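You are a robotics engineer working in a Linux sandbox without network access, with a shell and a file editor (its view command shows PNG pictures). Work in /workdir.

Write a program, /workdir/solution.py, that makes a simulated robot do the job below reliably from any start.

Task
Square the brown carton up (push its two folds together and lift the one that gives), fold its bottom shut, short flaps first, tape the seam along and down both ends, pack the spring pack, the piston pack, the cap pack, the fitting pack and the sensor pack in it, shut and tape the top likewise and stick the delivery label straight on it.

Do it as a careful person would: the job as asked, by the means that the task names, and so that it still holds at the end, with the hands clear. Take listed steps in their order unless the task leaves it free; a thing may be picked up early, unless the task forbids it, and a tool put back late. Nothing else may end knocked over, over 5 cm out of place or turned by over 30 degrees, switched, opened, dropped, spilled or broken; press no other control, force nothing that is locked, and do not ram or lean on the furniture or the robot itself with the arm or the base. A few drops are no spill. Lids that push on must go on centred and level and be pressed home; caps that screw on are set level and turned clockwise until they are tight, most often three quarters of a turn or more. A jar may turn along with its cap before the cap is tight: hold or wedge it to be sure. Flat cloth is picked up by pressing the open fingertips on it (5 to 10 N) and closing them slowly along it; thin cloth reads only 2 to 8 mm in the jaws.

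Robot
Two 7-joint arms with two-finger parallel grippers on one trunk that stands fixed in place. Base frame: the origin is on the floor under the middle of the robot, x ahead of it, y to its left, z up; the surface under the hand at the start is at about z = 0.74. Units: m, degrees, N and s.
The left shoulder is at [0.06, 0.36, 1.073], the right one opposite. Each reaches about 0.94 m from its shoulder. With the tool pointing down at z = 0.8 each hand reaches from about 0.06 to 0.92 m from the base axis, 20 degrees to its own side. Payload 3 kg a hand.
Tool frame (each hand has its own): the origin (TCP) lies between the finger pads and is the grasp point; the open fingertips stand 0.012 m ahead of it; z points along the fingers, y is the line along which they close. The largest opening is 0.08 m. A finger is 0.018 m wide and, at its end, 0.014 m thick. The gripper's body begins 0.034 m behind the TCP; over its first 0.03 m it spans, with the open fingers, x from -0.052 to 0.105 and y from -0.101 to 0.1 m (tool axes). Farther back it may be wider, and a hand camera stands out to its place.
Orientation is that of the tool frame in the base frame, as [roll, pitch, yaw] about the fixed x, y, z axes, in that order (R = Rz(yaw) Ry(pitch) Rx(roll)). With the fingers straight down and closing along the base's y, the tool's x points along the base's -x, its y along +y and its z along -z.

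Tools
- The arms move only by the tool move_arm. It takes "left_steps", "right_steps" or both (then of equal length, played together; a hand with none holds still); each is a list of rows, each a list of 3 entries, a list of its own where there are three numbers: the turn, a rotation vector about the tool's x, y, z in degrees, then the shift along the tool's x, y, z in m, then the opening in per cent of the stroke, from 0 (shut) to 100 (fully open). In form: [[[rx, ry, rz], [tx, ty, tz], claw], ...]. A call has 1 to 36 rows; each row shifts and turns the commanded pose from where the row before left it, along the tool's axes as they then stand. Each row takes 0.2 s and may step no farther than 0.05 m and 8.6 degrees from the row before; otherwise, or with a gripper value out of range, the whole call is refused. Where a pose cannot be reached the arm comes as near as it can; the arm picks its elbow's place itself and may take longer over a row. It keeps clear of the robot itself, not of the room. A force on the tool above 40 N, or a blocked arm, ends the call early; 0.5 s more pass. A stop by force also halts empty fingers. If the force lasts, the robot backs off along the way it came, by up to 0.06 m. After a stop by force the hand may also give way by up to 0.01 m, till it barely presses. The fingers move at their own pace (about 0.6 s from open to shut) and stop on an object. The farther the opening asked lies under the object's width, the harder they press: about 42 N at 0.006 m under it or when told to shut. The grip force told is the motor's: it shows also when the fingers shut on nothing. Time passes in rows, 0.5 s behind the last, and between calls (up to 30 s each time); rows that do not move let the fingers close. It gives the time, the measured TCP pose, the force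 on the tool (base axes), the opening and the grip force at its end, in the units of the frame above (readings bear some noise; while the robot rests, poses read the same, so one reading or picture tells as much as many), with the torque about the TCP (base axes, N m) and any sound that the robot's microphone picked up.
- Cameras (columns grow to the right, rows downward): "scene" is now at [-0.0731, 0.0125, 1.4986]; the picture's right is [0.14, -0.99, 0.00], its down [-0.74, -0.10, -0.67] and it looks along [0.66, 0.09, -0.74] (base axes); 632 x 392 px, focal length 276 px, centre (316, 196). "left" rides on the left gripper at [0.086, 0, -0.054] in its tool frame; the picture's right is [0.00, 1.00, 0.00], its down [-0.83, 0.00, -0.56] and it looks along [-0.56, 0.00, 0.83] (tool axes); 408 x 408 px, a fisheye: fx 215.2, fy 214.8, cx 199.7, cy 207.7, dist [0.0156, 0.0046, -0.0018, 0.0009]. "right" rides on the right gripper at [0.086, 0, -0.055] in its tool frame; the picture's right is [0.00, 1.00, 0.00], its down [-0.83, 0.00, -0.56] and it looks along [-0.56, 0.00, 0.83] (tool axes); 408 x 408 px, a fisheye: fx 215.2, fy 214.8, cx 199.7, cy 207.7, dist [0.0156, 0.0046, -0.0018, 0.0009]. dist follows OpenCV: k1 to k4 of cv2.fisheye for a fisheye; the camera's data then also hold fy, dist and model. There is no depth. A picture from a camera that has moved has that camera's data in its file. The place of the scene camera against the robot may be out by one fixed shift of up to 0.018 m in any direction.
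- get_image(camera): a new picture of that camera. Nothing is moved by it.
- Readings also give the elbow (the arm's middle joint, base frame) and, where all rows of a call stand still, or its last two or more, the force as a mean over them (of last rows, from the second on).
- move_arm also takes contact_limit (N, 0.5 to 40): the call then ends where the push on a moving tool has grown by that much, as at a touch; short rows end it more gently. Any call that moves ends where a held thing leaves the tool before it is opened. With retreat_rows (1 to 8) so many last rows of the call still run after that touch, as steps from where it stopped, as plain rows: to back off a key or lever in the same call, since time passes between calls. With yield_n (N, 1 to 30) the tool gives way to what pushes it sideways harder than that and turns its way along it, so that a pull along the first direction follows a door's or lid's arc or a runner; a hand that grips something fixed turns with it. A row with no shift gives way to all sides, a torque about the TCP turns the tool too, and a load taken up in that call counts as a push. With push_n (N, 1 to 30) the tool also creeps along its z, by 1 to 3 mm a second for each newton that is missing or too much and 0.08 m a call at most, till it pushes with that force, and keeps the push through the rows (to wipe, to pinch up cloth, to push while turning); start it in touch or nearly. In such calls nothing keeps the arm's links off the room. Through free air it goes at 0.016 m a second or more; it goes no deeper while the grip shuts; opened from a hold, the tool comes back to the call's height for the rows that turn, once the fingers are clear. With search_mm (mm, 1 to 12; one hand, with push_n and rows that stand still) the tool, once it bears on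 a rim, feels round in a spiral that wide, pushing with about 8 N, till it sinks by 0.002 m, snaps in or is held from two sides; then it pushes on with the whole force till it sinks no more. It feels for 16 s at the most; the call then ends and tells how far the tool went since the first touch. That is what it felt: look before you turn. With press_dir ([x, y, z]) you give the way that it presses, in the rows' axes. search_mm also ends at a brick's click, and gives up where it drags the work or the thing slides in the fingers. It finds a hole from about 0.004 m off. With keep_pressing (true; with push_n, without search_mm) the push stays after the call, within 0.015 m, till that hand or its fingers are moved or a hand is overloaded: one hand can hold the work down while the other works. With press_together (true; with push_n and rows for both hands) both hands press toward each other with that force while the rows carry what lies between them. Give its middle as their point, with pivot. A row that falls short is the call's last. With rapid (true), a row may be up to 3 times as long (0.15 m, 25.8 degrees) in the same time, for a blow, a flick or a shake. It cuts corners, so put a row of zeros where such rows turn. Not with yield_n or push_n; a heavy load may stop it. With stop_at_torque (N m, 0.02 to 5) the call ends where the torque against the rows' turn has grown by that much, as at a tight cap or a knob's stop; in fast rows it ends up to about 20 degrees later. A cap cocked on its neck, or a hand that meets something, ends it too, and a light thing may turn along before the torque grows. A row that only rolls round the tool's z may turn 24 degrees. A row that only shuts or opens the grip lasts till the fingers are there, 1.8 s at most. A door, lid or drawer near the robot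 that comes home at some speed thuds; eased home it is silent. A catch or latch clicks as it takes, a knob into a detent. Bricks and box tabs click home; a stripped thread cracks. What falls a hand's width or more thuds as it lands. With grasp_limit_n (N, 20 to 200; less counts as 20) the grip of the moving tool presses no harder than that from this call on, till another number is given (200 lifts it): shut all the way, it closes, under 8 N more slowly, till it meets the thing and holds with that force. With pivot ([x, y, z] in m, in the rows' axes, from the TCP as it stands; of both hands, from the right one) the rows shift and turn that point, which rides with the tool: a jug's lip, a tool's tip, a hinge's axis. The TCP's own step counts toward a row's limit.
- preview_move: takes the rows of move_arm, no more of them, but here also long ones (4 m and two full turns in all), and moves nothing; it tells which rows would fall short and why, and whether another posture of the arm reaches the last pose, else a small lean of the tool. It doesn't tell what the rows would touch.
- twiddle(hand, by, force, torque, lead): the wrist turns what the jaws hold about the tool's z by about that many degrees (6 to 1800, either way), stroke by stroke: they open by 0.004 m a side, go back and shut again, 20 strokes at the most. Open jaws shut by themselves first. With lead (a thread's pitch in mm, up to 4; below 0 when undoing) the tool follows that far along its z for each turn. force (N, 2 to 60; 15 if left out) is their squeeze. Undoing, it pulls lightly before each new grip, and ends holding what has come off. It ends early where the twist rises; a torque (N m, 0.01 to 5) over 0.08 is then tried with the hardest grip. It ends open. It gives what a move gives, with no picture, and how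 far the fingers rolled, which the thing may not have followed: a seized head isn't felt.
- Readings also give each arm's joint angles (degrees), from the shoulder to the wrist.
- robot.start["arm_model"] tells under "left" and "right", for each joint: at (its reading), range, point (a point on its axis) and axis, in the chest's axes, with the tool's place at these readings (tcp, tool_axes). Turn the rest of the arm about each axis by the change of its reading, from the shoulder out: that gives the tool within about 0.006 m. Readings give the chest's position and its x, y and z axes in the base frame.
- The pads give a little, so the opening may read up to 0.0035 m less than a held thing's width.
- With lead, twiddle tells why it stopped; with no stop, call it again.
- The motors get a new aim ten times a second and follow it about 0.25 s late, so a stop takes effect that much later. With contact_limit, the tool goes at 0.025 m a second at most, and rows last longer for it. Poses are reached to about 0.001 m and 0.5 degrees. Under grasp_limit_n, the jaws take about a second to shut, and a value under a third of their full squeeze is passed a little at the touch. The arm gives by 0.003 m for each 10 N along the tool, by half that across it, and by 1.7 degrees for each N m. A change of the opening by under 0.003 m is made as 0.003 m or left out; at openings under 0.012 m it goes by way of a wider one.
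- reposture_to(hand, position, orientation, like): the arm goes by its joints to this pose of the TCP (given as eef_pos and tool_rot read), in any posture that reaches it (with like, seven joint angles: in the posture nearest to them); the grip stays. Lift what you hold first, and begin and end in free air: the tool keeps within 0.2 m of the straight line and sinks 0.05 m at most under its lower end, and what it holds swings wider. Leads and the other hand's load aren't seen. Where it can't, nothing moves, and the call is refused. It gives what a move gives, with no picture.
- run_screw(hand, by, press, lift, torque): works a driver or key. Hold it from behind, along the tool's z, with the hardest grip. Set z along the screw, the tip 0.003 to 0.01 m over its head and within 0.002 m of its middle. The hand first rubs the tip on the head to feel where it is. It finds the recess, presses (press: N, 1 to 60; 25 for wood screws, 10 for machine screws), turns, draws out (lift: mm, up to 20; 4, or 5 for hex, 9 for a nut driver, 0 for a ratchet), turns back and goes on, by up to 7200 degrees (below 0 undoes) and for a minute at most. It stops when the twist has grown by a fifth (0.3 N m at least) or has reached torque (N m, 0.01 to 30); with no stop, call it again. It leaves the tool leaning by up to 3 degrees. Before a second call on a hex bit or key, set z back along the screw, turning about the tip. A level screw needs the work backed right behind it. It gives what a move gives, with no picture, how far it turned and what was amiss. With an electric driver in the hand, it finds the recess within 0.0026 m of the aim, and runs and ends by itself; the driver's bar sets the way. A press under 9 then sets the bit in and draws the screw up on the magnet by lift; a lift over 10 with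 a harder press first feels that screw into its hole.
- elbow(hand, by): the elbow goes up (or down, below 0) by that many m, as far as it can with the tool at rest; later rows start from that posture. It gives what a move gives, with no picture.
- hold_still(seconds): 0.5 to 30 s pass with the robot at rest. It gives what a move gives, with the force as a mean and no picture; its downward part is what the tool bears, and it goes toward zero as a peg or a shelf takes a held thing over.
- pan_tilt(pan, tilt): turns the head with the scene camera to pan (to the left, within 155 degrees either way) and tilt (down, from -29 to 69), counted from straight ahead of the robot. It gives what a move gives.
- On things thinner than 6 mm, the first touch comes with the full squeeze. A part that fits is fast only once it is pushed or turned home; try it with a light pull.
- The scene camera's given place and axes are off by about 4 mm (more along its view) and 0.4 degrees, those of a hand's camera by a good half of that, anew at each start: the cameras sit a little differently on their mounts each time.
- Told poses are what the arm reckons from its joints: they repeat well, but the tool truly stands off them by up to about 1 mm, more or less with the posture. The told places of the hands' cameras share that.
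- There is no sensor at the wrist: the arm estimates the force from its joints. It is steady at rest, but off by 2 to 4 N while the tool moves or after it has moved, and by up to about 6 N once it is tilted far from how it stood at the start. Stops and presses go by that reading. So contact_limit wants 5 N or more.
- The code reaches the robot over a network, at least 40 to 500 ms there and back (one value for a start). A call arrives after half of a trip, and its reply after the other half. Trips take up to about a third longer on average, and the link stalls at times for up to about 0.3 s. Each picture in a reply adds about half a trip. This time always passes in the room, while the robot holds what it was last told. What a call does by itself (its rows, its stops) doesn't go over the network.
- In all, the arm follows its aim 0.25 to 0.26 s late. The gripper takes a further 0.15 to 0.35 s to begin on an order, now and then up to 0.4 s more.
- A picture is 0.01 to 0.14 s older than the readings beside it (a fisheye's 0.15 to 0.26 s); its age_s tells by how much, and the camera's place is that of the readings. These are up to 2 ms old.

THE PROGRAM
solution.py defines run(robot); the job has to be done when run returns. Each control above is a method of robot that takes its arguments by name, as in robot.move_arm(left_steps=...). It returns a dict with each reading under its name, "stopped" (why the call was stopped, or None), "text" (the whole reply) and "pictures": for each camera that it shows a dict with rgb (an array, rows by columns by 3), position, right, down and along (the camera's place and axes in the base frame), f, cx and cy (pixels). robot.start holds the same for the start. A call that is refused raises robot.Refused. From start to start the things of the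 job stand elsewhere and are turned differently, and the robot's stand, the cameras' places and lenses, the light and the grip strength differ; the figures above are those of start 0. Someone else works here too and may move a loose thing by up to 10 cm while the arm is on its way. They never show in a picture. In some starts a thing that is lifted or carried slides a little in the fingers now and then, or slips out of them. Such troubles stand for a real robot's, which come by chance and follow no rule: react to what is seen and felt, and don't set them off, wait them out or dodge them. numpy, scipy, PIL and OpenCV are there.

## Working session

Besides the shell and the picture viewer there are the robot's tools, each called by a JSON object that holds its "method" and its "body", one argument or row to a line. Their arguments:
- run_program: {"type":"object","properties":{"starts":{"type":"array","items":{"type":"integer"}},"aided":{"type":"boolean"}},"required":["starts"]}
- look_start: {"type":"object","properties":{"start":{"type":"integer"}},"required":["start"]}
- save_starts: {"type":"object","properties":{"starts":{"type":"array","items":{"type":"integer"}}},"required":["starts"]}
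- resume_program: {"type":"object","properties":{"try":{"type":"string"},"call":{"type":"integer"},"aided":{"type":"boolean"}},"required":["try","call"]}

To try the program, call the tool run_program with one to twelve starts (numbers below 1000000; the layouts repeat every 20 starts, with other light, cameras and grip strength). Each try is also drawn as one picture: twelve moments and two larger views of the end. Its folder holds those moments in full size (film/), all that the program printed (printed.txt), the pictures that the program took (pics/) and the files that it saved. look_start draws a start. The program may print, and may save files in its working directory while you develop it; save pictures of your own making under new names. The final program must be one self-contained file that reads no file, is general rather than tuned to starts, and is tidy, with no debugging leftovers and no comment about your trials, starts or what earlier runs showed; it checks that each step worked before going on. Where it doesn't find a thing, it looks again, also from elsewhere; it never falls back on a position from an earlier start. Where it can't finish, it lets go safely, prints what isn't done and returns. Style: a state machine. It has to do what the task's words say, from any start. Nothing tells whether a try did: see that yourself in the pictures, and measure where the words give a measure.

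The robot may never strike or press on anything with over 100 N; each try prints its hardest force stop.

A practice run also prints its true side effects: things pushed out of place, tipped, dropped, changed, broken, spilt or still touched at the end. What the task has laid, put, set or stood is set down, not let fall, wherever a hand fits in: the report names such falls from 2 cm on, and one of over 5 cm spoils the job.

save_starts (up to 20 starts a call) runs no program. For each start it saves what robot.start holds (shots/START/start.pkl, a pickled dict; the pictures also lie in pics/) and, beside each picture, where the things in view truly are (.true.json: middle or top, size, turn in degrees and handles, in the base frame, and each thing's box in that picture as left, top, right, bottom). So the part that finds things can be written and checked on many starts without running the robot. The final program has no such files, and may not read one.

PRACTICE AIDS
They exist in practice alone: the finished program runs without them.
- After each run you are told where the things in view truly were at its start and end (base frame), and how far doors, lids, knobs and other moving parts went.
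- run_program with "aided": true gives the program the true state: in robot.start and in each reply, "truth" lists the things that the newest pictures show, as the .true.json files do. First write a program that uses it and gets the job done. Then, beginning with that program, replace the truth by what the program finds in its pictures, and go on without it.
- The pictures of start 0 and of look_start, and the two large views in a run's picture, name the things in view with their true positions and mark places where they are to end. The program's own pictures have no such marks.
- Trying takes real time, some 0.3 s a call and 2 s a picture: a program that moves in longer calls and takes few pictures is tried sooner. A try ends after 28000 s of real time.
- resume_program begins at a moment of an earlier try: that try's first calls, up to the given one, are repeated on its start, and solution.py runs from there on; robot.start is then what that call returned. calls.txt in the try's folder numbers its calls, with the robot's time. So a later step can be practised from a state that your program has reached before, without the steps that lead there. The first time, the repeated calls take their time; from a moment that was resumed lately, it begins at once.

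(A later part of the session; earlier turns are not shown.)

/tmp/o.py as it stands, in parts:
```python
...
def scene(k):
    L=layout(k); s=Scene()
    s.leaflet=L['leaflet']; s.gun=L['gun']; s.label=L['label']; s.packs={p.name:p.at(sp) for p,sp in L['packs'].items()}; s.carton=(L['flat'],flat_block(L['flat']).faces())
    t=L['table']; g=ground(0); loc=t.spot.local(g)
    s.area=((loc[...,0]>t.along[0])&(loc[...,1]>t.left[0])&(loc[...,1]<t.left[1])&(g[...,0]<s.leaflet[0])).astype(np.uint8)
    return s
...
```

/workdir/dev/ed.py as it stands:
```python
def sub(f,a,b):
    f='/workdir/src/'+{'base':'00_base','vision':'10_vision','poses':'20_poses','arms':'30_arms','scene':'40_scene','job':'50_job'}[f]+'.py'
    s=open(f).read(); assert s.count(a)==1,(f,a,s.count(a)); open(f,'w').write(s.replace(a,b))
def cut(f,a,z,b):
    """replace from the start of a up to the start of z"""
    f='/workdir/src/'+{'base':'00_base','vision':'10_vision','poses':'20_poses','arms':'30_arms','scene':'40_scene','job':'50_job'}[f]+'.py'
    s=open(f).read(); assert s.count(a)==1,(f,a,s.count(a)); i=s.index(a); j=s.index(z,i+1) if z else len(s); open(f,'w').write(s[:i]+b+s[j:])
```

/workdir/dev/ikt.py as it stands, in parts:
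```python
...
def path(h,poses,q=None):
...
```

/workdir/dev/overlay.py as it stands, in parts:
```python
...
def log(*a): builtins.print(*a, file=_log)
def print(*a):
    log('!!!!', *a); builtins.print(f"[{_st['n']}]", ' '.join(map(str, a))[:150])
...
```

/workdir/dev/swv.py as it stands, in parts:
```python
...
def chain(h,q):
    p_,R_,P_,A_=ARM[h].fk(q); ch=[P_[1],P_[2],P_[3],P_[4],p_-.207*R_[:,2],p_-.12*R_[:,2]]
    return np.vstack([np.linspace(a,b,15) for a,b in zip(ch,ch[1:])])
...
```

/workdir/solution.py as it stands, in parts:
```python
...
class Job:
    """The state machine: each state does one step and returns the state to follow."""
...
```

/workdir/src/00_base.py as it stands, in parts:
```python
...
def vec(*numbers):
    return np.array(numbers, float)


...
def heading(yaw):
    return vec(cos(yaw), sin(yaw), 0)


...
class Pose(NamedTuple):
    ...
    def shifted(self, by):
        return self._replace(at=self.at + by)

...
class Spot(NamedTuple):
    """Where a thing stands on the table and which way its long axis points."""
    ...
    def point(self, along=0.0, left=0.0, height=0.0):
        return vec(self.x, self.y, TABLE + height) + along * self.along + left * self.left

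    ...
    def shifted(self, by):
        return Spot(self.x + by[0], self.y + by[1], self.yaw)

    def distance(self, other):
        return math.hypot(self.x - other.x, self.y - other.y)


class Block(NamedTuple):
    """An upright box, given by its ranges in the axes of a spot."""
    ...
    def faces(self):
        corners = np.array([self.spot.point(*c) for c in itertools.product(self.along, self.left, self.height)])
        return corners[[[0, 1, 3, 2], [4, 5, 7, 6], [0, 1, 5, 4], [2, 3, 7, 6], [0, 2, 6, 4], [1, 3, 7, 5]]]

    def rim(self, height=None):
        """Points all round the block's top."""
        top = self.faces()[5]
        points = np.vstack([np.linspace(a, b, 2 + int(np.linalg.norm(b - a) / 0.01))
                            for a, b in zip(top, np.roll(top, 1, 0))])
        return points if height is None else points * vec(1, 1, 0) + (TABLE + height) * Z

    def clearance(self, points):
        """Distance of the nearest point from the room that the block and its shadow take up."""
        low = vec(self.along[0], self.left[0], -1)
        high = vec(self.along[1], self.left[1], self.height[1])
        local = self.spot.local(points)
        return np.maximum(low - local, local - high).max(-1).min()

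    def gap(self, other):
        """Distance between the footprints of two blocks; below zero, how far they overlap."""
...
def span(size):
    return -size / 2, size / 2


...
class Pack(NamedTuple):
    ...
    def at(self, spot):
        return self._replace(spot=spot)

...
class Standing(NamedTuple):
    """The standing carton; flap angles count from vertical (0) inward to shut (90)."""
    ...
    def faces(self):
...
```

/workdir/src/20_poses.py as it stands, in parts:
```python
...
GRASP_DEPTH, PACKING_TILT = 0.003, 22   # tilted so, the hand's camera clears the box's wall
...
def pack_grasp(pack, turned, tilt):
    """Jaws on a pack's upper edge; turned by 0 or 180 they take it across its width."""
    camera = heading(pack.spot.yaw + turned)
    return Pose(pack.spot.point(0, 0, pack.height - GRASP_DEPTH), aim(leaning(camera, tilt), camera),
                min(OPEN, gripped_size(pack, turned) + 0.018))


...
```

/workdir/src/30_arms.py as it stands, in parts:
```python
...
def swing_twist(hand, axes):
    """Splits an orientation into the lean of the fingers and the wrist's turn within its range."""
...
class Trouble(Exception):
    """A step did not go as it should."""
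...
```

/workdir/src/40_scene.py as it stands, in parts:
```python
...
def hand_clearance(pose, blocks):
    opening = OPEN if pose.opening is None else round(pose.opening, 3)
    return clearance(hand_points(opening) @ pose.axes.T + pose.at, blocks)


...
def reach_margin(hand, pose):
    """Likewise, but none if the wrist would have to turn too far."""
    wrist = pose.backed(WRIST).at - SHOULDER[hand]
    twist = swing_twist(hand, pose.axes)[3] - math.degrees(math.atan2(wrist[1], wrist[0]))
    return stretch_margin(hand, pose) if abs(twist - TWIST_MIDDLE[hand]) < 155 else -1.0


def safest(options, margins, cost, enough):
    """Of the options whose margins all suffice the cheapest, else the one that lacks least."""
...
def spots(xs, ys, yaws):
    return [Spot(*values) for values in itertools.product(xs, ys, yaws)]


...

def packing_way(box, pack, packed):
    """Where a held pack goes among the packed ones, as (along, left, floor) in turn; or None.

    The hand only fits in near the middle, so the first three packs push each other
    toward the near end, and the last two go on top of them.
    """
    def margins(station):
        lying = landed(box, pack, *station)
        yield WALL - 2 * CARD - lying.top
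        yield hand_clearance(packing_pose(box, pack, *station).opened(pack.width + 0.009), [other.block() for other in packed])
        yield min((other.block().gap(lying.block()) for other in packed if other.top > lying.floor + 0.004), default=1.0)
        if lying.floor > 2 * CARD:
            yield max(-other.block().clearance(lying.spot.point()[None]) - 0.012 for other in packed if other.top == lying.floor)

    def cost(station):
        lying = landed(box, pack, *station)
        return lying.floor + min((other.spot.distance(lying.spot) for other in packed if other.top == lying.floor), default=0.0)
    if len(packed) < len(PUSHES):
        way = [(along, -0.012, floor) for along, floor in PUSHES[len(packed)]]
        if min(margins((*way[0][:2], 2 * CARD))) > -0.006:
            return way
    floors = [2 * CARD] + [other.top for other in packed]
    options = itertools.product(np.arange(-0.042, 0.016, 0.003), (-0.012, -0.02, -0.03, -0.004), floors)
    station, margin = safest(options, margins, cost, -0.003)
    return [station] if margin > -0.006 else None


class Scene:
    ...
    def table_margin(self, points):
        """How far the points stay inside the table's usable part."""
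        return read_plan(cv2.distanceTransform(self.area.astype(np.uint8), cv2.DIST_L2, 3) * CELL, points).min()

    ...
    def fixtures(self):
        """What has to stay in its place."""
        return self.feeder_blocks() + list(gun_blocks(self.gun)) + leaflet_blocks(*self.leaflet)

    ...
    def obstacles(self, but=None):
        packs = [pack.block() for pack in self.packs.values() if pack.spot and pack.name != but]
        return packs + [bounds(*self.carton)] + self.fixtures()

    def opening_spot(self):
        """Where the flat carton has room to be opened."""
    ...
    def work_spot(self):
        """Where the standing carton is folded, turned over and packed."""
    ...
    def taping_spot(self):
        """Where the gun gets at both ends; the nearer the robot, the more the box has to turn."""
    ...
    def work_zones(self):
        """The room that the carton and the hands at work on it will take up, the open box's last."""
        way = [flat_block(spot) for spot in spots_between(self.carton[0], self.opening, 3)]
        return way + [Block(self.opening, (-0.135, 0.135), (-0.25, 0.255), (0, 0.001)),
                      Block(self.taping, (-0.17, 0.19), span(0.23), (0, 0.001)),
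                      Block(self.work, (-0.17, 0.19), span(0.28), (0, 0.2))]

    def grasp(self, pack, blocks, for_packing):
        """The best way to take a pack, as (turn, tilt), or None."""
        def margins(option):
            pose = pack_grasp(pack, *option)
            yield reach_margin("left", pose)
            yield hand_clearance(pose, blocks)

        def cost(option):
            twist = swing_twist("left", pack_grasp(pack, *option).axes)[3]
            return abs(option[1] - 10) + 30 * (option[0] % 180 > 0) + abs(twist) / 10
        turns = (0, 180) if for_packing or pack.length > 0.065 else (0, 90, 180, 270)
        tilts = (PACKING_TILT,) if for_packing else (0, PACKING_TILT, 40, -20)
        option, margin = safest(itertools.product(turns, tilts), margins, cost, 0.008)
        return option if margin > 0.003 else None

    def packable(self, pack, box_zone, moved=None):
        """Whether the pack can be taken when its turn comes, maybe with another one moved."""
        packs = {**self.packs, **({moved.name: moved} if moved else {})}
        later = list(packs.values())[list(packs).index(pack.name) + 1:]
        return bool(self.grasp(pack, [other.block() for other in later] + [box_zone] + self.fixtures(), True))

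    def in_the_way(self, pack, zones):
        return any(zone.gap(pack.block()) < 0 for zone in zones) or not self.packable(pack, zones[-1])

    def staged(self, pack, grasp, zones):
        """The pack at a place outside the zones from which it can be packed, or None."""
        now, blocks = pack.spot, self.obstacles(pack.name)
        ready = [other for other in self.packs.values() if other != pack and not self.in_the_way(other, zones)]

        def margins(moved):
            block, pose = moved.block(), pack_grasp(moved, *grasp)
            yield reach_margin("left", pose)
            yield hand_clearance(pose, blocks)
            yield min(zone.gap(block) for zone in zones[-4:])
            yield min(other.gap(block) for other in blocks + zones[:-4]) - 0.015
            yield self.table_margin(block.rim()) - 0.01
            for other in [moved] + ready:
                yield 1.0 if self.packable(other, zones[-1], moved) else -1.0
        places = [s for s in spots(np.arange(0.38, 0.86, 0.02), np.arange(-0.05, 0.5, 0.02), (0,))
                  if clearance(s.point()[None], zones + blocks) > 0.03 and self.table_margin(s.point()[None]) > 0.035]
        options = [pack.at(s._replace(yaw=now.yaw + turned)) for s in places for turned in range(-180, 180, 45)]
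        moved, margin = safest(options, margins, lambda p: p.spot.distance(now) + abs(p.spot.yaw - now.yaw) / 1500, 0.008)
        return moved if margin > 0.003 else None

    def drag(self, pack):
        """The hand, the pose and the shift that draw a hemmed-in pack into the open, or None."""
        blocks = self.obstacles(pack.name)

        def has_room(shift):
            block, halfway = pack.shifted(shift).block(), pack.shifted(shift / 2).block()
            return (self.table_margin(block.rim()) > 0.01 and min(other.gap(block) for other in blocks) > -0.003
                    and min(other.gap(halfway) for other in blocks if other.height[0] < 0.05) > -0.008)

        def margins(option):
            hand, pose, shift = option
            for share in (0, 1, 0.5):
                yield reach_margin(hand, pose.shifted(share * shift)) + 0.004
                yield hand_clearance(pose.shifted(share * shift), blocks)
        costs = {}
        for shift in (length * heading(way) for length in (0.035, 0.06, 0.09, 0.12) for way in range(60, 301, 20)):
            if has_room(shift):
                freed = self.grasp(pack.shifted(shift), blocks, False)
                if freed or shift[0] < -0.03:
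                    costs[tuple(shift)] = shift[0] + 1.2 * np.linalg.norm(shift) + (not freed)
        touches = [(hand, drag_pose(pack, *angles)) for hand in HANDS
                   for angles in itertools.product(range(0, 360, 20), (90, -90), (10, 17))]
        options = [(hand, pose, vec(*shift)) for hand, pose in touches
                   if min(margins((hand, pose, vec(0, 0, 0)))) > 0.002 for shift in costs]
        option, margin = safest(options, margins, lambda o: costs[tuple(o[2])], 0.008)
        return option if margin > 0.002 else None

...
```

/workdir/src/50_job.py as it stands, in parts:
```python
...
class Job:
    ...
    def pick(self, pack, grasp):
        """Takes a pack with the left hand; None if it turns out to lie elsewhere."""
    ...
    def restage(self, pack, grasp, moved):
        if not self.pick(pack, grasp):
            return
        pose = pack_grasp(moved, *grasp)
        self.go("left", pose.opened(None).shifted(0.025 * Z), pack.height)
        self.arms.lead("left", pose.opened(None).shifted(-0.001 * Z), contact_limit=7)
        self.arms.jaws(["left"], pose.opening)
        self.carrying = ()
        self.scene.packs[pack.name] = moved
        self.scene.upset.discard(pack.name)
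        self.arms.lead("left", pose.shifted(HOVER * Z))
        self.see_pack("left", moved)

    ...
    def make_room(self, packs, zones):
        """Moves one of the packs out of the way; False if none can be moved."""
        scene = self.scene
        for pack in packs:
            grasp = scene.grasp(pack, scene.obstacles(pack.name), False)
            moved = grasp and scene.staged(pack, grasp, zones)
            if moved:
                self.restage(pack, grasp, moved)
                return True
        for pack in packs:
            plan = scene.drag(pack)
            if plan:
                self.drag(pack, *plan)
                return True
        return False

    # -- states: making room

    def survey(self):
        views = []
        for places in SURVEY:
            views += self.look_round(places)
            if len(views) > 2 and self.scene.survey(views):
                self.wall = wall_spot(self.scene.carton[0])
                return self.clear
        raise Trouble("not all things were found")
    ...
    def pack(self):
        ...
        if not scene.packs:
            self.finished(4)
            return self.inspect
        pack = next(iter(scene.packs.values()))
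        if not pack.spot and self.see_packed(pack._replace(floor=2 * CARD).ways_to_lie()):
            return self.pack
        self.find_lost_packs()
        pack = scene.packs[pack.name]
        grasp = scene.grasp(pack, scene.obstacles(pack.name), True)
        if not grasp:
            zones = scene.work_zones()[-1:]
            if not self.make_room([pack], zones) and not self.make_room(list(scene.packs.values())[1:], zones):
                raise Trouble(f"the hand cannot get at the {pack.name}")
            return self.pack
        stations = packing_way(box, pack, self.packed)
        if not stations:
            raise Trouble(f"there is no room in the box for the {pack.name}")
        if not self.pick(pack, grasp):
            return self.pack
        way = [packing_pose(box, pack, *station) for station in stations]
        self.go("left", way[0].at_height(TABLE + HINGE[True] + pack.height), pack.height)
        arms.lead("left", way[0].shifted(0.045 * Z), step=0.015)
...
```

View /workdir/runs/074_start54/f008_survey.jpg

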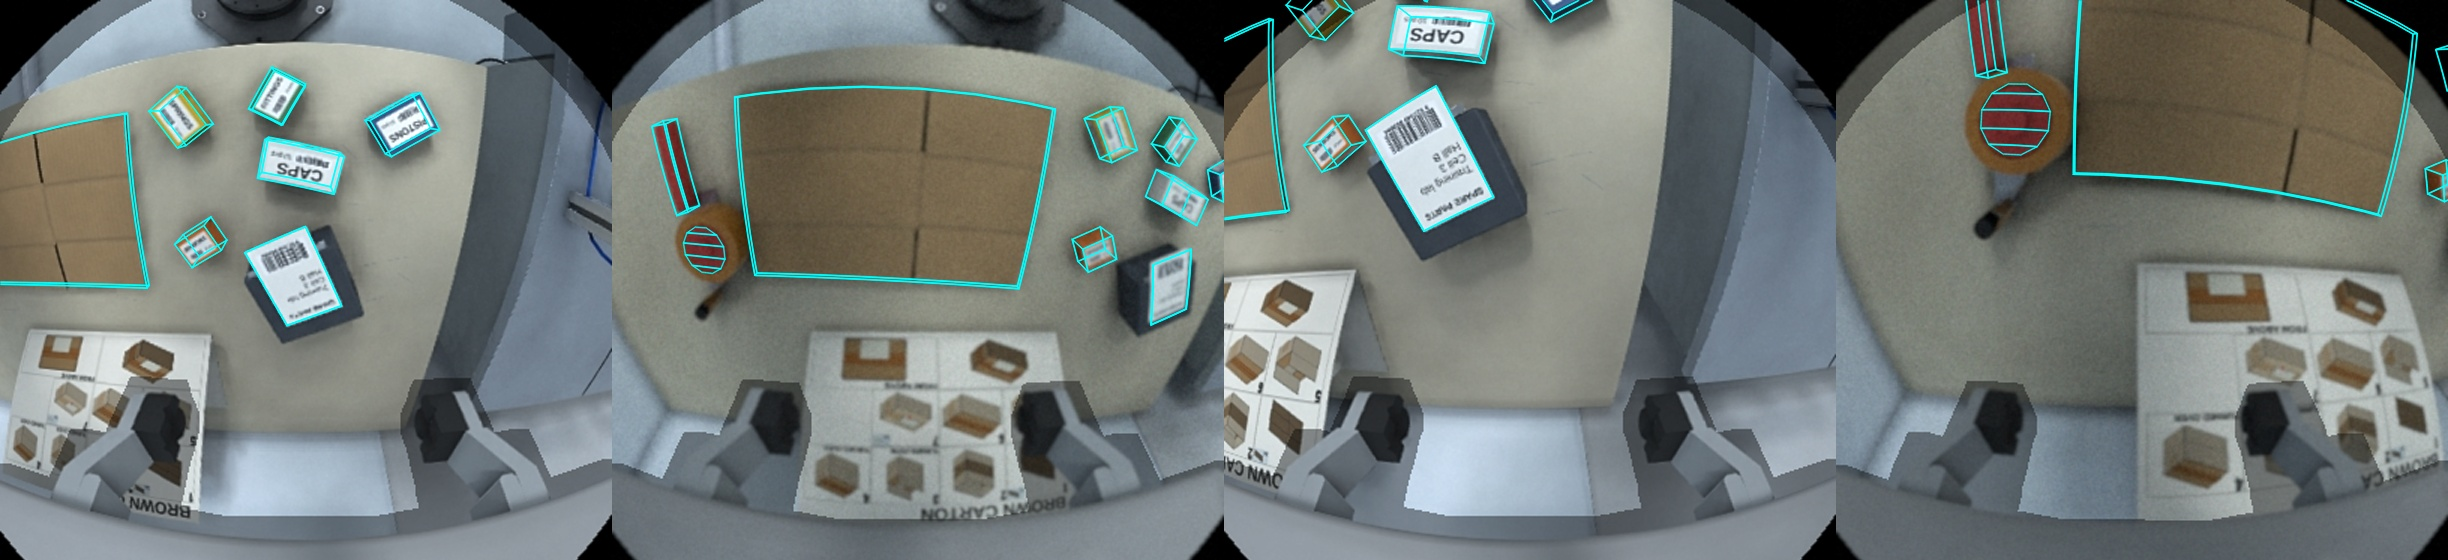

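```bash
cd /workdir; cat dev/layouts.py | head -60; cat /tmp/o.py
```

```text
exec(open('/workdir/dev/tv.py').read())
SH={0:(0,0),1:(.15,-.1),2:(.05,-.05),3:(.15,-.05),4:(.1,.05),5:(0,-.1),6:(.1,-.15),7:(-.05,-.05),8:(.1,-.1),9:(.1,-.05),10:(0,0),11:(.05,-.15),12:(-.05,0),13:(.05,-.05),14:(0,-.1),15:(.1,-.05),16:(.1,-.1),17:(.05,0),18:(.1,0),19:(.05,-.1)}
FOOT=[.82,.972,.848,.968,.924,.848,.912,.752,.932,.892,.836,.88,.768,.888,.82,.916,.944,.908,.944,.908]
def layout(k):
    T=truth_of(k); sx,sy=SH[k]; c=T.get('brown carton')
    flat=Spot(*(vec(*c['centre'])+.08*heading(c['yaw']))[:2],c['yaw']+90) if c else find_flat([v.balance(v.table_cast()) for v in shot(k)])
    l=T['delivery label']
    return dict(table=Block(Spot(sx,sy,0),(.39,1.09),(-.83,.47),(-.1,0)),leaflet=(FOOT[k],-.38+sy,.04+sy),flat=flat,gun=Spot(.594+sx,-.478+sy,5),label=Spot(*l['centre'][:2],l['yaw']+90),packs={p:Spot(*T[p.name]['centre'][:2],T[p.name]['yaw']) for p in PACKS})
COL=dict(zip(PACKS,[(200,200,0),(0,0,255),(120,120,120),(0,160,0),(255,120,0)]))
def P(p): return (int((0.55-p[1])*400),int((1.12-p[0])*400))
def poly(im,b,c,t=1): cv2.polylines(im,[np.array([P(p) for p in b.faces()[5]])],True,c,t)
def plan(k,L):
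    im=np.full((340,540,3),255,np.uint8)
    poly(im,L['table'],(0,0,0)); f,a,b=L['leaflet']; poly(im,Block(Spot(0,0,0),(f,f+.1),(a,b),(0,0)),(150,150,150))
    poly(im,flat_block(L['flat']),(160,100,30),2); [poly(im,b,(255,0,0)) for b in gun_blocks(L['gun'])]
    poly(im,feeder_block(L['label']),(0,0,0),2); poly(im,label_block(L['label'],.075),(0,0,0))
    for p,s in L['packs'].items(): poly(im,p.at(s).block(),COL[p],2)
    cv2.drawMarker(im,P((.6,-.17)),(255,0,255)); cv2.putText(im,str(k),(5,30),0,1,(0,0,0),2)
    return im
if __name__=='__main__':
    save([plan(k,layout(k)) for k in range(20)],4,s=.85)
exec(open('/workdir/dev/vl.py').read())
exec(open('/workdir/dev/layouts.py').read().split("if __name__")[0])
for f in ('20_poses','30_arms','40_scene','50_job'): exec(compile(open(f'/workdir/src/{f}.py').read(),f,'exec'))
def scene(k):
    L=layout(k); s=Scene()
    s.leaflet=L['leaflet']; s.gun=L['gun']; s.label=L['label']; s.packs={p.name:p.at(sp) for p,sp in L['packs'].items()}; s.carton=(L['flat'],flat_block(L['flat']).faces())
    t=L['table']; g=ground(0); loc=t.spot.local(g)
    s.area=((loc[...,0]>t.along[0])&(loc[...,1]>t.left[0])&(loc[...,1]<t.left[1])&(g[...,0]<s.leaflet[0])).astype(np.uint8)
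    return s
def margins(s,flat):
    wall = wall_spot(flat); fx=s.fixtures()
    yield s.table_margin(wall.point()[None]) - 0.07
    yield reach_margin("left", fold_stop(wall, 2))
    for pose in (fold_nest(wall, 10, -0.015, 0.006), fold_stop(wall, 88, 0.01), fold_push(wall, 2, -0.008)):
        yield hand_clearance(pose, fx) + 0.004
    yield min(flat_block(flat).gap(b) for b in fx)
    yield clearance(edge_points(lying_faces(wall, 122)).reshape(-1, 3), fx)
if __name__=='__main__':
  for k in range(20):
    s=scene(k); now=s.carton[0]
    for xs,yaws in ((np.arange(0.56, 0.72, 0.01),(0,-8,8)),(np.arange(0.53, 0.72, 0.01),(0,-8,8,-15,15))):
        o,m=safest(spots(xs, np.arange(-0.36, -0.04, 0.005), yaws),lambda f:margins(s,f),lambda s: abs(s.x - 0.59) + abs(s.y - now.y) + 0.003 * abs(s.yaw), 0.015)
        print(k,sp(o),np.round(list(margins(s,o)),3))
        if m>=.015: break
```

```bash
cd /workdir; cat > /tmp/e3.py <<'EOF'
import sys; sys.path.insert(0,'dev')
from ed import *
cut('scene','    def grasp(self, pack, blocks, for_packing):','    def drag(self, pack):','''    def packable(self, pack, box_zone, moved=None):
        """Whether the pack can be taken when its turn comes, maybe with another one moved."""
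        packs = {**self.packs, **({moved.name: moved} if moved else {})}
        later = list(packs.values())[list(packs).index(pack.name) + 1:]
        return bool(grasps(pack, [other.block() for other in later] + [box_zone] + self.fixtures(), True))

    def in_the_way(self, pack, zones):
        return intrudes(pack, zones) or not self.packable(pack, zones[-1])

    def staging(self, pack, zones, picky):
        """A grasp, and the pack at a free place outside the zones; or None.

        If picky, the place leaves the hand room to pack this pack and the others.
        """
        now, blocks = pack.spot, self.obstacles(pack.name)
        ways = grasps(pack, blocks, False)
        ready = [other for other in self.packs.values() if other != pack and not self.in_the_way(other, zones)]

        def setting_down(moved):
            return safest(ways, lambda way: grasp_margins(pack_grasp(moved, *way), blocks), ways.index, 0.008)

        def margins(moved):
            block = moved.block()
            yield min(zone.gap(block) for zone in zones[-4:])
            yield min(other.gap(block) for other in blocks + zones[:-4]) - 0.015
            yield self.table_margin(block.rim()) - 0.01
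            for other in ([moved] + ready) * picky:
                yield 1.0 if self.packable(other, zones[-1], moved) else -1.0
            yield setting_down(moved)[1]
        if not ways:
            return None
        places = [s for s in spots(np.arange(0.38, 0.86, 0.02), np.arange(-0.05, 0.5, 0.02), (0,))
                  if clearance(s.point()[None], zones + blocks) > 0.03 and self.table_margin(s.point()[None]) > 0.035]
        options = [pack.at(s._replace(yaw=now.yaw + turned)) for s in places for turned in range(-180, 180, 30)]
        moved, margin = safest(options, margins, lambda p: p.spot.distance(now) + abs(p.spot.yaw - now.yaw) / 1500, 0.008)
        return (setting_down(moved)[0], moved) if margin > 0.003 else None

''')
sub('scene','def packing_way(box, pack, packed):','''def intrudes(pack, zones):
    return any(zone.gap(pack.block()) < 0 for zone in zones)


def grasp_margins(pose, blocks):
    yield reach_margin("left", pose)
    yield hand_clearance(pose, blocks)


def grasps(pack, blocks, for_packing):
    """The ways in which the left hand can take a pack, as (turn, tilt), the best first."""
    turns = (0, 180) if for_packing or pack.length > 0.065 else (0, 90, 180, 270)
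    tilts = (PACKING_TILT,) if for_packing else (0, PACKING_TILT, 40, -20)
    costs = {}
    for turned, tilt in itertools.product(turns, tilts):
        pose = pack_grasp(pack, turned, tilt)
        margin = min(grasp_margins(pose, blocks))
        if margin > 0.003:
            twist = swing_twist("left", pose.axes)[3]
            costs[turned, tilt] = max(0.0, 0.008 - margin), abs(tilt - 10) + 30 * (turned % 180 > 0) + abs(twist) / 10
    return sorted(costs, key=costs.get)


def packing_way(box, pack, packed):''')
sub('scene','''                freed = self.grasp(pack.shifted(shift), blocks, False)
''','''                freed = grasps(pack.shifted(shift), blocks, False)
''')
cut('job','        for pack in packs:\n            grasp = scene.grasp(pack','    # -- states: making room','''        plans = itertools.chain(
            ((self.restage, pack, scene.staging(pack, zones, True)) for pack in packs),
            ((self.drag, pack, scene.drag(pack)) for pack in packs if not grasps(pack, scene.obstacles(pack.name), False)),
            ((self.restage, pack, scene.staging(pack, zones, False)) for pack in packs if intrudes(pack, zones)))
        for act, pack, plan in plans:
            if plan:
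                act(pack, *plan)
                return True
        return False

''')
sub('job','''        grasp = scene.grasp(pack, scene.obstacles(pack.name), True)
        if not grasp:''','''        ways = grasps(pack, scene.obstacles(pack.name), True)
        if not ways:''')
sub('job','''        if not self.pick(pack, grasp):
            return self.pack''','''        if not self.pick(pack, ways[0]):
            return self.pack''')
EOF
python3 /tmp/e3.py
cat > dev/mc.py <<'EOF'
import sys
__name__='x'
exec(open('/tmp/o.py').read().split('def margins')[0])
class Sim(Job):
    def __init__(s,sc,rng,pm): s.scene=sc; s.rng=rng; s.log=[]; s.pm=pm
    def noisy(s,p): return p.at(Spot(*(vec(*p.spot)+s.rng.normal(0,1,3)*vec(.001,.001,.7))))
    def bump(s,pack):
        if s.pm and s.rng.random()<s.pm:
            for _ in range(50):
                q=pack.shifted(heading(s.rng.uniform(0,360))*s.rng.uniform(.04,.1)); q=q.at(q.spot._replace(yaw=q.spot.yaw+s.rng.uniform(-25,25)))
                if s.scene.table_margin(q.block().rim())>.015 and min(b.gap(q.block()) for b in s.scene.obstacles(pack.name) if b.height[0]<.05)>.008:
                    s.scene.packs[pack.name]=q; s.pm=0; s.log.append('!'+pack.name[:3]); return True
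    def restage(s,pack,grasp,moved):
        if s.bump(pack): return
        s.scene.packs[pack.name]=s.noisy(moved); s.log.append(pack.name[:3])
    def drag(s,pack,hand,pose,shift): s.scene.packs[pack.name]=s.noisy(pack.shifted(shift)); s.log.append('d'+pack.name[:3])
def trial(k,seed,pm):
    rng=np.random.default_rng(seed*20+k); sc=scene(k); j=Sim(sc,rng,pm); t=time.time()
    sc.packs={n:j.noisy(p) for n,p in sc.packs.items()}; sc.label=Spot(*(vec(*sc.label)+rng.normal(0,1,3)*vec(.0015,.0015,1)))
    sc.opening,sc.work,sc.taping=sc.opening_spot(),sc.work_spot(),sc.taping_spot()
    for n in range(20):
        zones=sc.work_zones()
        if not j.make_room([p for p in sc.packs.values() if sc.in_the_way(p,zones)],zones): break
    left=[p.name[:3]+('Z' if intrudes(p,zones) else 'U') for p in sc.packs.values() if sc.in_the_way(p,zones)]
    j.log.append('|')
    b=Standing(sc.work.shifted(rng.normal(0,.003,3)),True,92,-42,-42,0,0); sc.carton=b.spot,b.faces(); res='ok'
    for n in range(20):
        if not sc.packs: break
        pack=next(iter(sc.packs.values()))
        if grasps(pack,sc.obstacles(pack.name),True):
            if not j.bump(pack): del sc.packs[pack.name]
        else:
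            try: j.free(pack)
            except Trouble: res='FAIL '+pack.name; break
    else: res='LOOP'
    print(k,seed,' '.join(j.log),left or '',res,'%.0fs'%(time.time()-t),flush=True)
    return sc
if len(sys.argv)>1:
    for seed in eval(sys.argv[1]):
        for k in (eval(sys.argv[3]) if len(sys.argv)>3 else range(20)): trial(k,seed,float(sys.argv[2]))
EOF
cp /tmp/o.py dev/o.py; sed -i 's#/tmp/o.py#/workdir/dev/o.py#' dev/mc.py
python3 - <<'EOF'
import sys; sys.path.insert(0,'/workdir/dev')
from ed import *
sub('job','''            zones = scene.work_zones()[-1:]
            if not self.make_room([pack], zones) and not self.make_room(list(scene.packs.values())[1:], zones):
                raise Trouble(f"the hand cannot get at the {pack.name}")
''','''            self.free(pack)
''')
sub('job','''    # -- states: making room
''','''    def free(self, pack):
        """Moves the pack that is to be packed next, or else its neighbours, so that the hand gets at it."""
        zones = self.scene.work_zones()[-1:]
        around = [Block(pack.spot, span(0.14), span(0.23), (0, 0.001))]
        neighbours = [other for other in self.scene.packs.values() if other != pack and intrudes(other, around)]
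        if not self.make_room([pack], zones) and not self.make_room(neighbours, around + zones):
            raise Trouble(f"the hand cannot get at the {pack.name}")

    # -- states: making room
''')
EOF
(OMP_NUM_THREADS=1 timeout 560 python3 dev/mc.py "[0]" 0 > /tmp/mc0.txt 2>&1 &  OMP_NUM_THREADS=1 timeout 560 python3 dev/mc.py "[1]" 0.25 > /tmp/mc1.txt 2>&1; wait); cat /tmp/mc0.txt /tmp/mc1.txt
```

```text
0 0 spr fit sen dcap spr cap |  ok 13s
1 0 spr fit dcap cap dpis dsen sen |  ok 11s
2 0 spr fit sen dcap spr |  ok 5s
3 0 spr dsen sen |  ok 4s
4 0 spr |  ok 1s
5 0 spr fit sen dcap cap |  ok 12s
6 0 spr pis dcap cap dfit fit |  ok 9s
7 0 fit sen dcap cap |  ok 8s
8 0 fit sen dcap spr cap |  ok 5s
9 0 spr sen |  ok 2s
10 0 pis cap sen dspr |  ok 8s
11 0 spr dcap cap dfit fit |  ok 9s
12 0 spr pis fit |  ok 8s
13 0 sen dcap |  ok 5s
14 0 spr sen dcap cap |  ok 17s
15 0 spr fit dcap cap dsen sen |  ok 9s
16 0 spr pis fit sen |  ok 9s
17 0 spr fit sen dcap dpis |  ok 10s
18 0 spr sen dcap spr cap |  ok 7s
19 0 spr sen |  ok 8s
0 1 spr fit sen dcap cap | !pis  ok 10s
1 1 spr fit dcap !cap cap dsen sen |  ok 17s
2 1 spr !fit fit sen dcap spr |  ok 10s
3 1 spr dsen !sen sen |  ok 7s
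4 1 !spr spr |  ok 3s
5 1 spr fit sen dcap cap | !spr spr  ok 24s
6 1 spr pis dcap cap dfit dfit fit | !cap  ok 15s
7 1 fit !sen dcap cap dsen sen |  ok 19s
8 1 fit !sen sen dcap spr cap |  ok 9s
9 1 !spr spr sen spr |  ok 4s
10 1 pis !cap cap sen dspr |  ok 10s
11 1 !spr spr dcap cap dfit fit |  ok 16s
12 1 !spr pis fit |  ok 14s
13 1 sen dcap | !spr  ok 4s
14 1 !spr spr sen dcap cap |  ok 14s
15 1 !spr fit dcap cap dsen sen |  ok 7s
16 1 spr !pis fit sen |  ok 5s
17 1 !spr fit sen dcap cap |  ok 9s
18 1 spr sen dcap |  ok 8s
19 1 spr sen | !fit fit  ok 5s
```

```bash
cd /workdir
./build trouble=6 && python3 -c "import ast;ast.parse(open('solution.py').read())" && OMP_NUM_THREADS=1 timeout 200 python3 dev/mock.py 1 2>&1 | tail -8; (OMP_NUM_THREADS=1 nohup nice python3 dev/mc.py "range(2,14)" 0.25 > /tmp/mc2.txt 2>&1 &)
```

```text
['align', 'check_label', 'check_seam', 'clear', 'crack', 'crease', 'inspect', 'label', 'pack', 'restore_gun', 'shut', 'splay', 'square', 'stand', 'survey', 'tape', 'turn_over']
   label:696>go:62>travel:54 {'box': (-0.003)}
   label:698>rub:704 {'box': (-0.003)}
   label:698>rub:704 {'box': (-0.003)}
   label:698>rub:704 {'box': (-0.003)}
   ease right check_label:710>see_box:134>see_carton:107 [-108.   33.  125.  135.  -19.   45.  -21.]
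      -> [ 22. -19.  -9. 135.  17.  45. -48.] 3
The job is done.
sim 878 calls 317 pics 80
```

{"method": "run_program", "body": {
  "starts": [61,44,68,50,51,53,55,56,57,58,59,63],
  "aided": true
}}

```text
start 61: the program ran to its end; ended at 257 s after 88 calls; force stops 0; side effects: none; picture: runs/075_start61/film.png
truly, at the start (base frame, m): brown carton middle [0.725, -0.19, 0.742], turned -90.0 degrees; spring pack middle [0.617, 0.024, 0.756], turned -76.0 degrees; brown carton inside top [0.68, -0.19, 0.823], turned -90.0 degrees; piston pack middle [0.62, 0.175, 0.755], turned 30.0 degrees; cap pack middle [0.726, 0.119, 0.761], turned 89.0 degrees; fitting pack middle [0.705, 0.005, 0.755], turned -95.0 degrees; sensor pack middle [0.84, -0.021, 0.758], turned -89.0 degrees; delivery label middle [0.815, 0.115, 0.815], turned -90.0 degrees; brown carton back bottom flap middle [0.634, -0.35, 0.751], turned to 0.0 degrees (shut 90.0, open 0.0); brown carton back wall middle [0.725, -0.35, 0.751], turned to 178.0 degrees (shut 90.0, open 0.0); brown carton front bottom flap middle [0.634, -0.19, 0.742], turned to 0.0 degrees (shut 90.0, open 0.0); brown carton left bottom flap middle [0.638, -0.15, 0.748], turned to 0.0 degrees (shut 90.0, open 0.0); brown carton left wall middle [0.725, -0.15, 0.748], turned to 2.0 degrees (shut 90.0, open 0.0); brown carton back top flap middle [0.816, -0.35, 0.751], turned to 0.0 degrees (shut 90.0, open 0.0); brown carton front top flap middle [0.816, -0.19, 0.742], turned to 0.0 degrees (shut 90.0, open 0.0); brown carton left top flap middle [0.812, -0.15, 0.748], turned to 0.0 degrees (shut 90.0, open 0.0)
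truly, at the end (base frame, m): brown carton middle [0.725, -0.19, 0.742], turned -90.0 degrees; spring pack middle [0.617, 0.024, 0.756], turned -76.0 degrees; brown carton inside top [0.68, -0.19, 0.823], turned -90.0 degrees; piston pack middle [0.62, 0.175, 0.755], turned 30.0 degrees; cap pack middle [0.726, 0.119, 0.761], turned 89.0 degrees; fitting pack middle [0.705, 0.005, 0.755], turned -95.0 degrees; sensor pack middle [0.84, -0.021, 0.758], turned -89.0 degrees; delivery label middle [0.815, 0.115, 0.815], turned -90.0 degrees; brown carton back bottom flap middle [0.634, -0.35, 0.751], turned to 0.0 degrees (shut 90.0, open 0.0); red tape gun middle [0.743, -0.578, 0.769], turned 5.0 degrees; brown carton back wall middle [0.725, -0.35, 0.751], turned to 178.0 degrees (shut 90.0, open 0.0)
truly, parts that move: brown carton back bottom flap turns from 90 (shut) to 0 (open) degrees: 0 at the start, 0 to 0 on the way, 0 at the end; brown carton back wall turns from 90 (shut) to 0 (open) degrees: 178 at the start, 178 to 178 on the way, 178 at the end; brown carton front bottom flap turns from 90 (shut) to 0 (open) degrees: 0 at the start, 0 to 0 on the way, 0 at the end; brown carton left bottom flap turns from 90 (shut) to 0 (open) degrees: 0 at the start, 0 to 0 on the way, 0 at the end; brown carton left wall turns from 90 (shut) to 0 (open) degrees: 2 at the start, 2 to 2 on the way, 2 at the end; brown carton back top flap turns from 90 (shut) to 0 (open) degrees: 0 at the start, 0 to 0 on the way, 0 at the end; brown carton front top flap turns from 90 (shut) to 0 (open) degrees: 0 at the start, 0 to 0 on the way, 0 at the end; brown carton left top flap turns from 90 (shut) to 0 (open) degrees: 0 at the start, 0 to 0 on the way, 0 at the end
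[17] Trouble in state survey: not all things were found
[38] Trouble in state survey: not all things were found
[59] Trouble in state survey: not all things were found
[80] Trouble in state survey: not all things were found
[88] Not done: squaring the carton up, folding its bottom shut, taping its bottom, packing, folding its top shut, taping its top, sticking the label on
[88] real 663 s

start 44: the program ran to its end; ended at 1017 s after 425 calls; force stops 0; side effects: none; picture: runs/075_start44/film.png
truly, at the start (base frame, m): brown carton middle [0.626, -0.078, 0.742], turned -83.0 degrees; spring pack middle [0.544, 0.136, 0.756], turned -92.0 degrees; brown carton inside top [0.581, -0.084, 0.823], turned -83.0 degrees; piston pack middle [0.558, 0.247, 0.755], turned -7.0 degrees; cap pack middle [0.678, 0.334, 0.761], turned -5.0 degrees; fitting pack middle [0.667, 0.191, 0.755], turned 125.0 degrees; sensor pack middle [0.8, 0.081, 0.758], turned -12.0 degrees; delivery label middle [0.804, 0.301, 0.815], turned -105.0 degrees; brown carton back wall middle [0.645, -0.237, 0.751], turned to 178.0 degrees (shut 90.0, open 0.0); brown carton back bottom flap middle [0.554, -0.248, 0.751], turned to 0.0 degrees (shut 90.0, open 0.0); brown carton back top flap middle [0.736, -0.226, 0.751], turned to 0.0 degrees (shut 90.0, open 0.0); label feeder middle [0.829, 0.294, 0.777], turned -105.0 degrees; brown carton left wall middle [0.621, -0.038, 0.748], turned to 2.0 degrees (shut 90.0, open 0.0); brown carton front bottom flap middle [0.535, -0.089, 0.742], turned to 0.0 degrees (shut 90.0, open 0.0); brown carton left bottom flap middle [0.534, -0.049, 0.748], turned to 0.0 degrees (shut 90.0, open 0.0); brown carton front top flap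 middle [0.716, -0.067, 0.742], turned to 0.0 degrees (shut 90.0, open 0.0)
truly, at the end (base frame, m): brown carton middle [0.589, -0.261, 0.792], turned 180.0 degrees; delivery label middle [0.59, -0.215, 0.845], turned -90.0 degrees; brown carton front top flap middle [0.589, -0.22, 0.843], turned to 89.9 degrees (shut 90.0, open 0.0); red tape gun middle [0.697, -0.43, 0.769], turned 5.0 degrees; brown carton right top flap middle [0.508, -0.179, 0.839], turned to 89.7 degrees (shut 90.0, open 0.0); brown carton right wall middle [0.467, -0.179, 0.792], turned to 89.9 degrees (shut 90.0, open 0.0)
truly, parts that move: brown carton back wall turns from 90 (shut) to 0 (open) degrees: 178 at the start, 46.7 to 178 on the way, 90.1 at the end; brown carton back bottom flap turns from 90 (shut) to 0 (open) degrees: 0 at the start, -89.8 to 90.3 on the way, 90 at the end; brown carton back top flap turns from 90 (shut) to 0 (open) degrees: 0 at the start, -88.8 to 90.3 on the way, 89.9 at the end; brown carton left wall turns from 90 (shut) to 0 (open) degrees: 2 at the start, 2 to 133.3 on the way, 89.9 at the end; brown carton front bottom flap turns from 90 (shut) to 0 (open) degrees: 0 at the start, -90.5 to 90.3 on the way, 90 at the end; brown carton left bottom flap turns from 90 (shut) to 0 (open) degrees: 0 at the start, 0 to 90.8 on the way, 89.7 at the end; brown carton front top flap turns from 90 (shut) to 0 (open) degrees: 0 at the start, -86.8 to 90.1 on the way, 89.9 at the end; brown carton left top flap turns from 90 (shut) to 0 (open) degrees: 0 at the start, -1.5 to 90.3 on the way, 89.7 at the end
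[425] The job is done.
[425] real 2019 s

start 68: the program ran to its end; ended at 783 s after 370 calls; force stops 0; side effects: none; picture: runs/075_start68/film.png
truly, at the start (base frame, m): brown carton middle [0.774, -0.212, 0.742], turned -89.0 degrees; spring pack middle [0.567, 0.096, 0.756], turned -109.0 degrees; brown carton inside top [0.729, -0.213, 0.823], turned -89.0 degrees; piston pack middle [0.612, 0.22, 0.755], turned 73.0 degrees; cap pack middle [0.66, 0.062, 0.761], turned 75.0 degrees; fitting pack middle [0.658, -0.043, 0.755], turned -154.0 degrees; sensor pack middle [0.579, -0.147, 0.758], turned 139.0 degrees; delivery label middle [0.77, 0.056, 0.815], turned -74.0 degrees; label feeder middle [0.795, 0.063, 0.777], turned -74.0 degrees; brown carton front bottom flap middle [0.683, -0.214, 0.742], turned to 0.0 degrees (shut 90.0, open 0.0); brown carton left bottom flap middle [0.686, -0.173, 0.748], turned to 0.0 degrees (shut 90.0, open 0.0); brown carton back bottom flap middle [0.685, -0.374, 0.751], turned to 0.0 degrees (shut 90.0, open 0.0); brown carton left wall middle [0.773, -0.172, 0.748], turned to 2.0 degrees (shut 90.0, open 0.0); brown carton back wall middle [0.776, -0.372, 0.751], turned to 178.0 degrees (shut 90.0, open 0.0); brown carton left top flap middle [0.861, -0.171, 0.748], turned to 0.0 degrees (shut 90.0, open 0.0); brown carton front top flap middle [0.865, -0.211, 0.742], turned to 0.0 degrees (shut 90.0, open 0.0)
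truly, at the end (base frame, m): brown carton middle [0.621, -0.279, 0.871], turned 20.0 degrees; spring pack middle [0.541, 0.13, 0.756], turned -109.0 degrees; brown carton inside top [0.593, -0.202, 0.916], turned 20.0 degrees; piston pack middle [0.612, 0.22, 0.755], turned 73.0 degrees; cap pack middle [0.599, 0.049, 0.761], turned 46.0 degrees; fitting pack middle [0.7, 0.171, 0.755], turned 175.0 degrees; sensor pack middle [0.762, 0.228, 0.758], turned 139.0 degrees; delivery label middle [0.77, 0.056, 0.815], turned -74.0 degrees; brown carton front bottom flap middle [0.61, -0.249, 0.948], turned to 50.9 degrees (shut 90.0, open 0.0); brown carton right bottom flap middle [0.67, -0.174, 0.92], turned to 87.3 degrees (shut 90.0, open 0.0); brown carton back bottom flap middle [0.577, -0.155, 0.948], turned to 51.3 degrees (shut 90.0, open 0.0); brown carton left bottom flap middle [0.517, -0.229, 0.92], turned to 87.2 degrees (shut 90.0, open 0.0); brown carton left wall middle [0.479, -0.243, 0.871], turned to 89.9 degrees (shut 90.0, open 0.0); brown carton front top flap middle [0.621, -0.278, 0.78], turned to 0.7 degrees (shut 90.0, open 0.0); brown carton back wall middle [0.566, -0.125, 0.871], turned to 90.1 degrees (shut 90.0, open 0.0); red tape gun middle [0.657, -0.538, 0.786], turned -27.0 degrees
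truly, parts that move: brown carton front bottom flap turns from 90 (shut) to 0 (open) degrees: 0 at the start, -90.1 to 89.8 on the way, 50.9 at the end; brown carton left bottom flap turns from 90 (shut) to 0 (open) degrees: 0 at the start, 0 to 90.2 on the way, 87.2 at the end; brown carton back bottom flap turns from 90 (shut) to 0 (open) degrees: 0 at the start, -89.6 to 90 on the way, 51.3 at the end; brown carton left wall turns from 90 (shut) to 0 (open) degrees: 2 at the start, 2 to 134.1 on the way, 89.9 at the end; brown carton back wall turns from 90 (shut) to 0 (open) degrees: 178 at the start, 45.9 to 178 on the way, 90.1 at the end; brown carton left top flap turns from 90 (shut) to 0 (open) degrees: 0 at the start, 0 to 0 on the way, 0 at the end; brown carton front top flap turns from 90 (shut) to 0 (open) degrees: 0 at the start, -0.1 to 1.2 on the way, 0.7 at the end; brown carton back top flap turns from 90 (shut) to 0 (open) degrees: 0 at the start, -0.5 to 2.7 on the way, -0.5 at the end
[241] Trouble in state tape: stopped in row 10 (right hand): the held thing left the tool; the commanded pose is now the measured one
[264] Trouble in state restore_gun: the tape gun was not found
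[284] Trouble in state restore_gun: the tape gun was not found
[307] Trouble in state restore_gun: the tape gun was not found
[330] Trouble in state restore_gun: the tape gun was not found
[350] Trouble in state restore_gun: the tape gun was not found
[370] HALT the tape gun was not found
[370] halted
[370] real 1546 s

start 50: the program ran to its end; ended at 1049 s after 489 calls; force stops 0; side effects: none; picture: runs/075_start50/film.png
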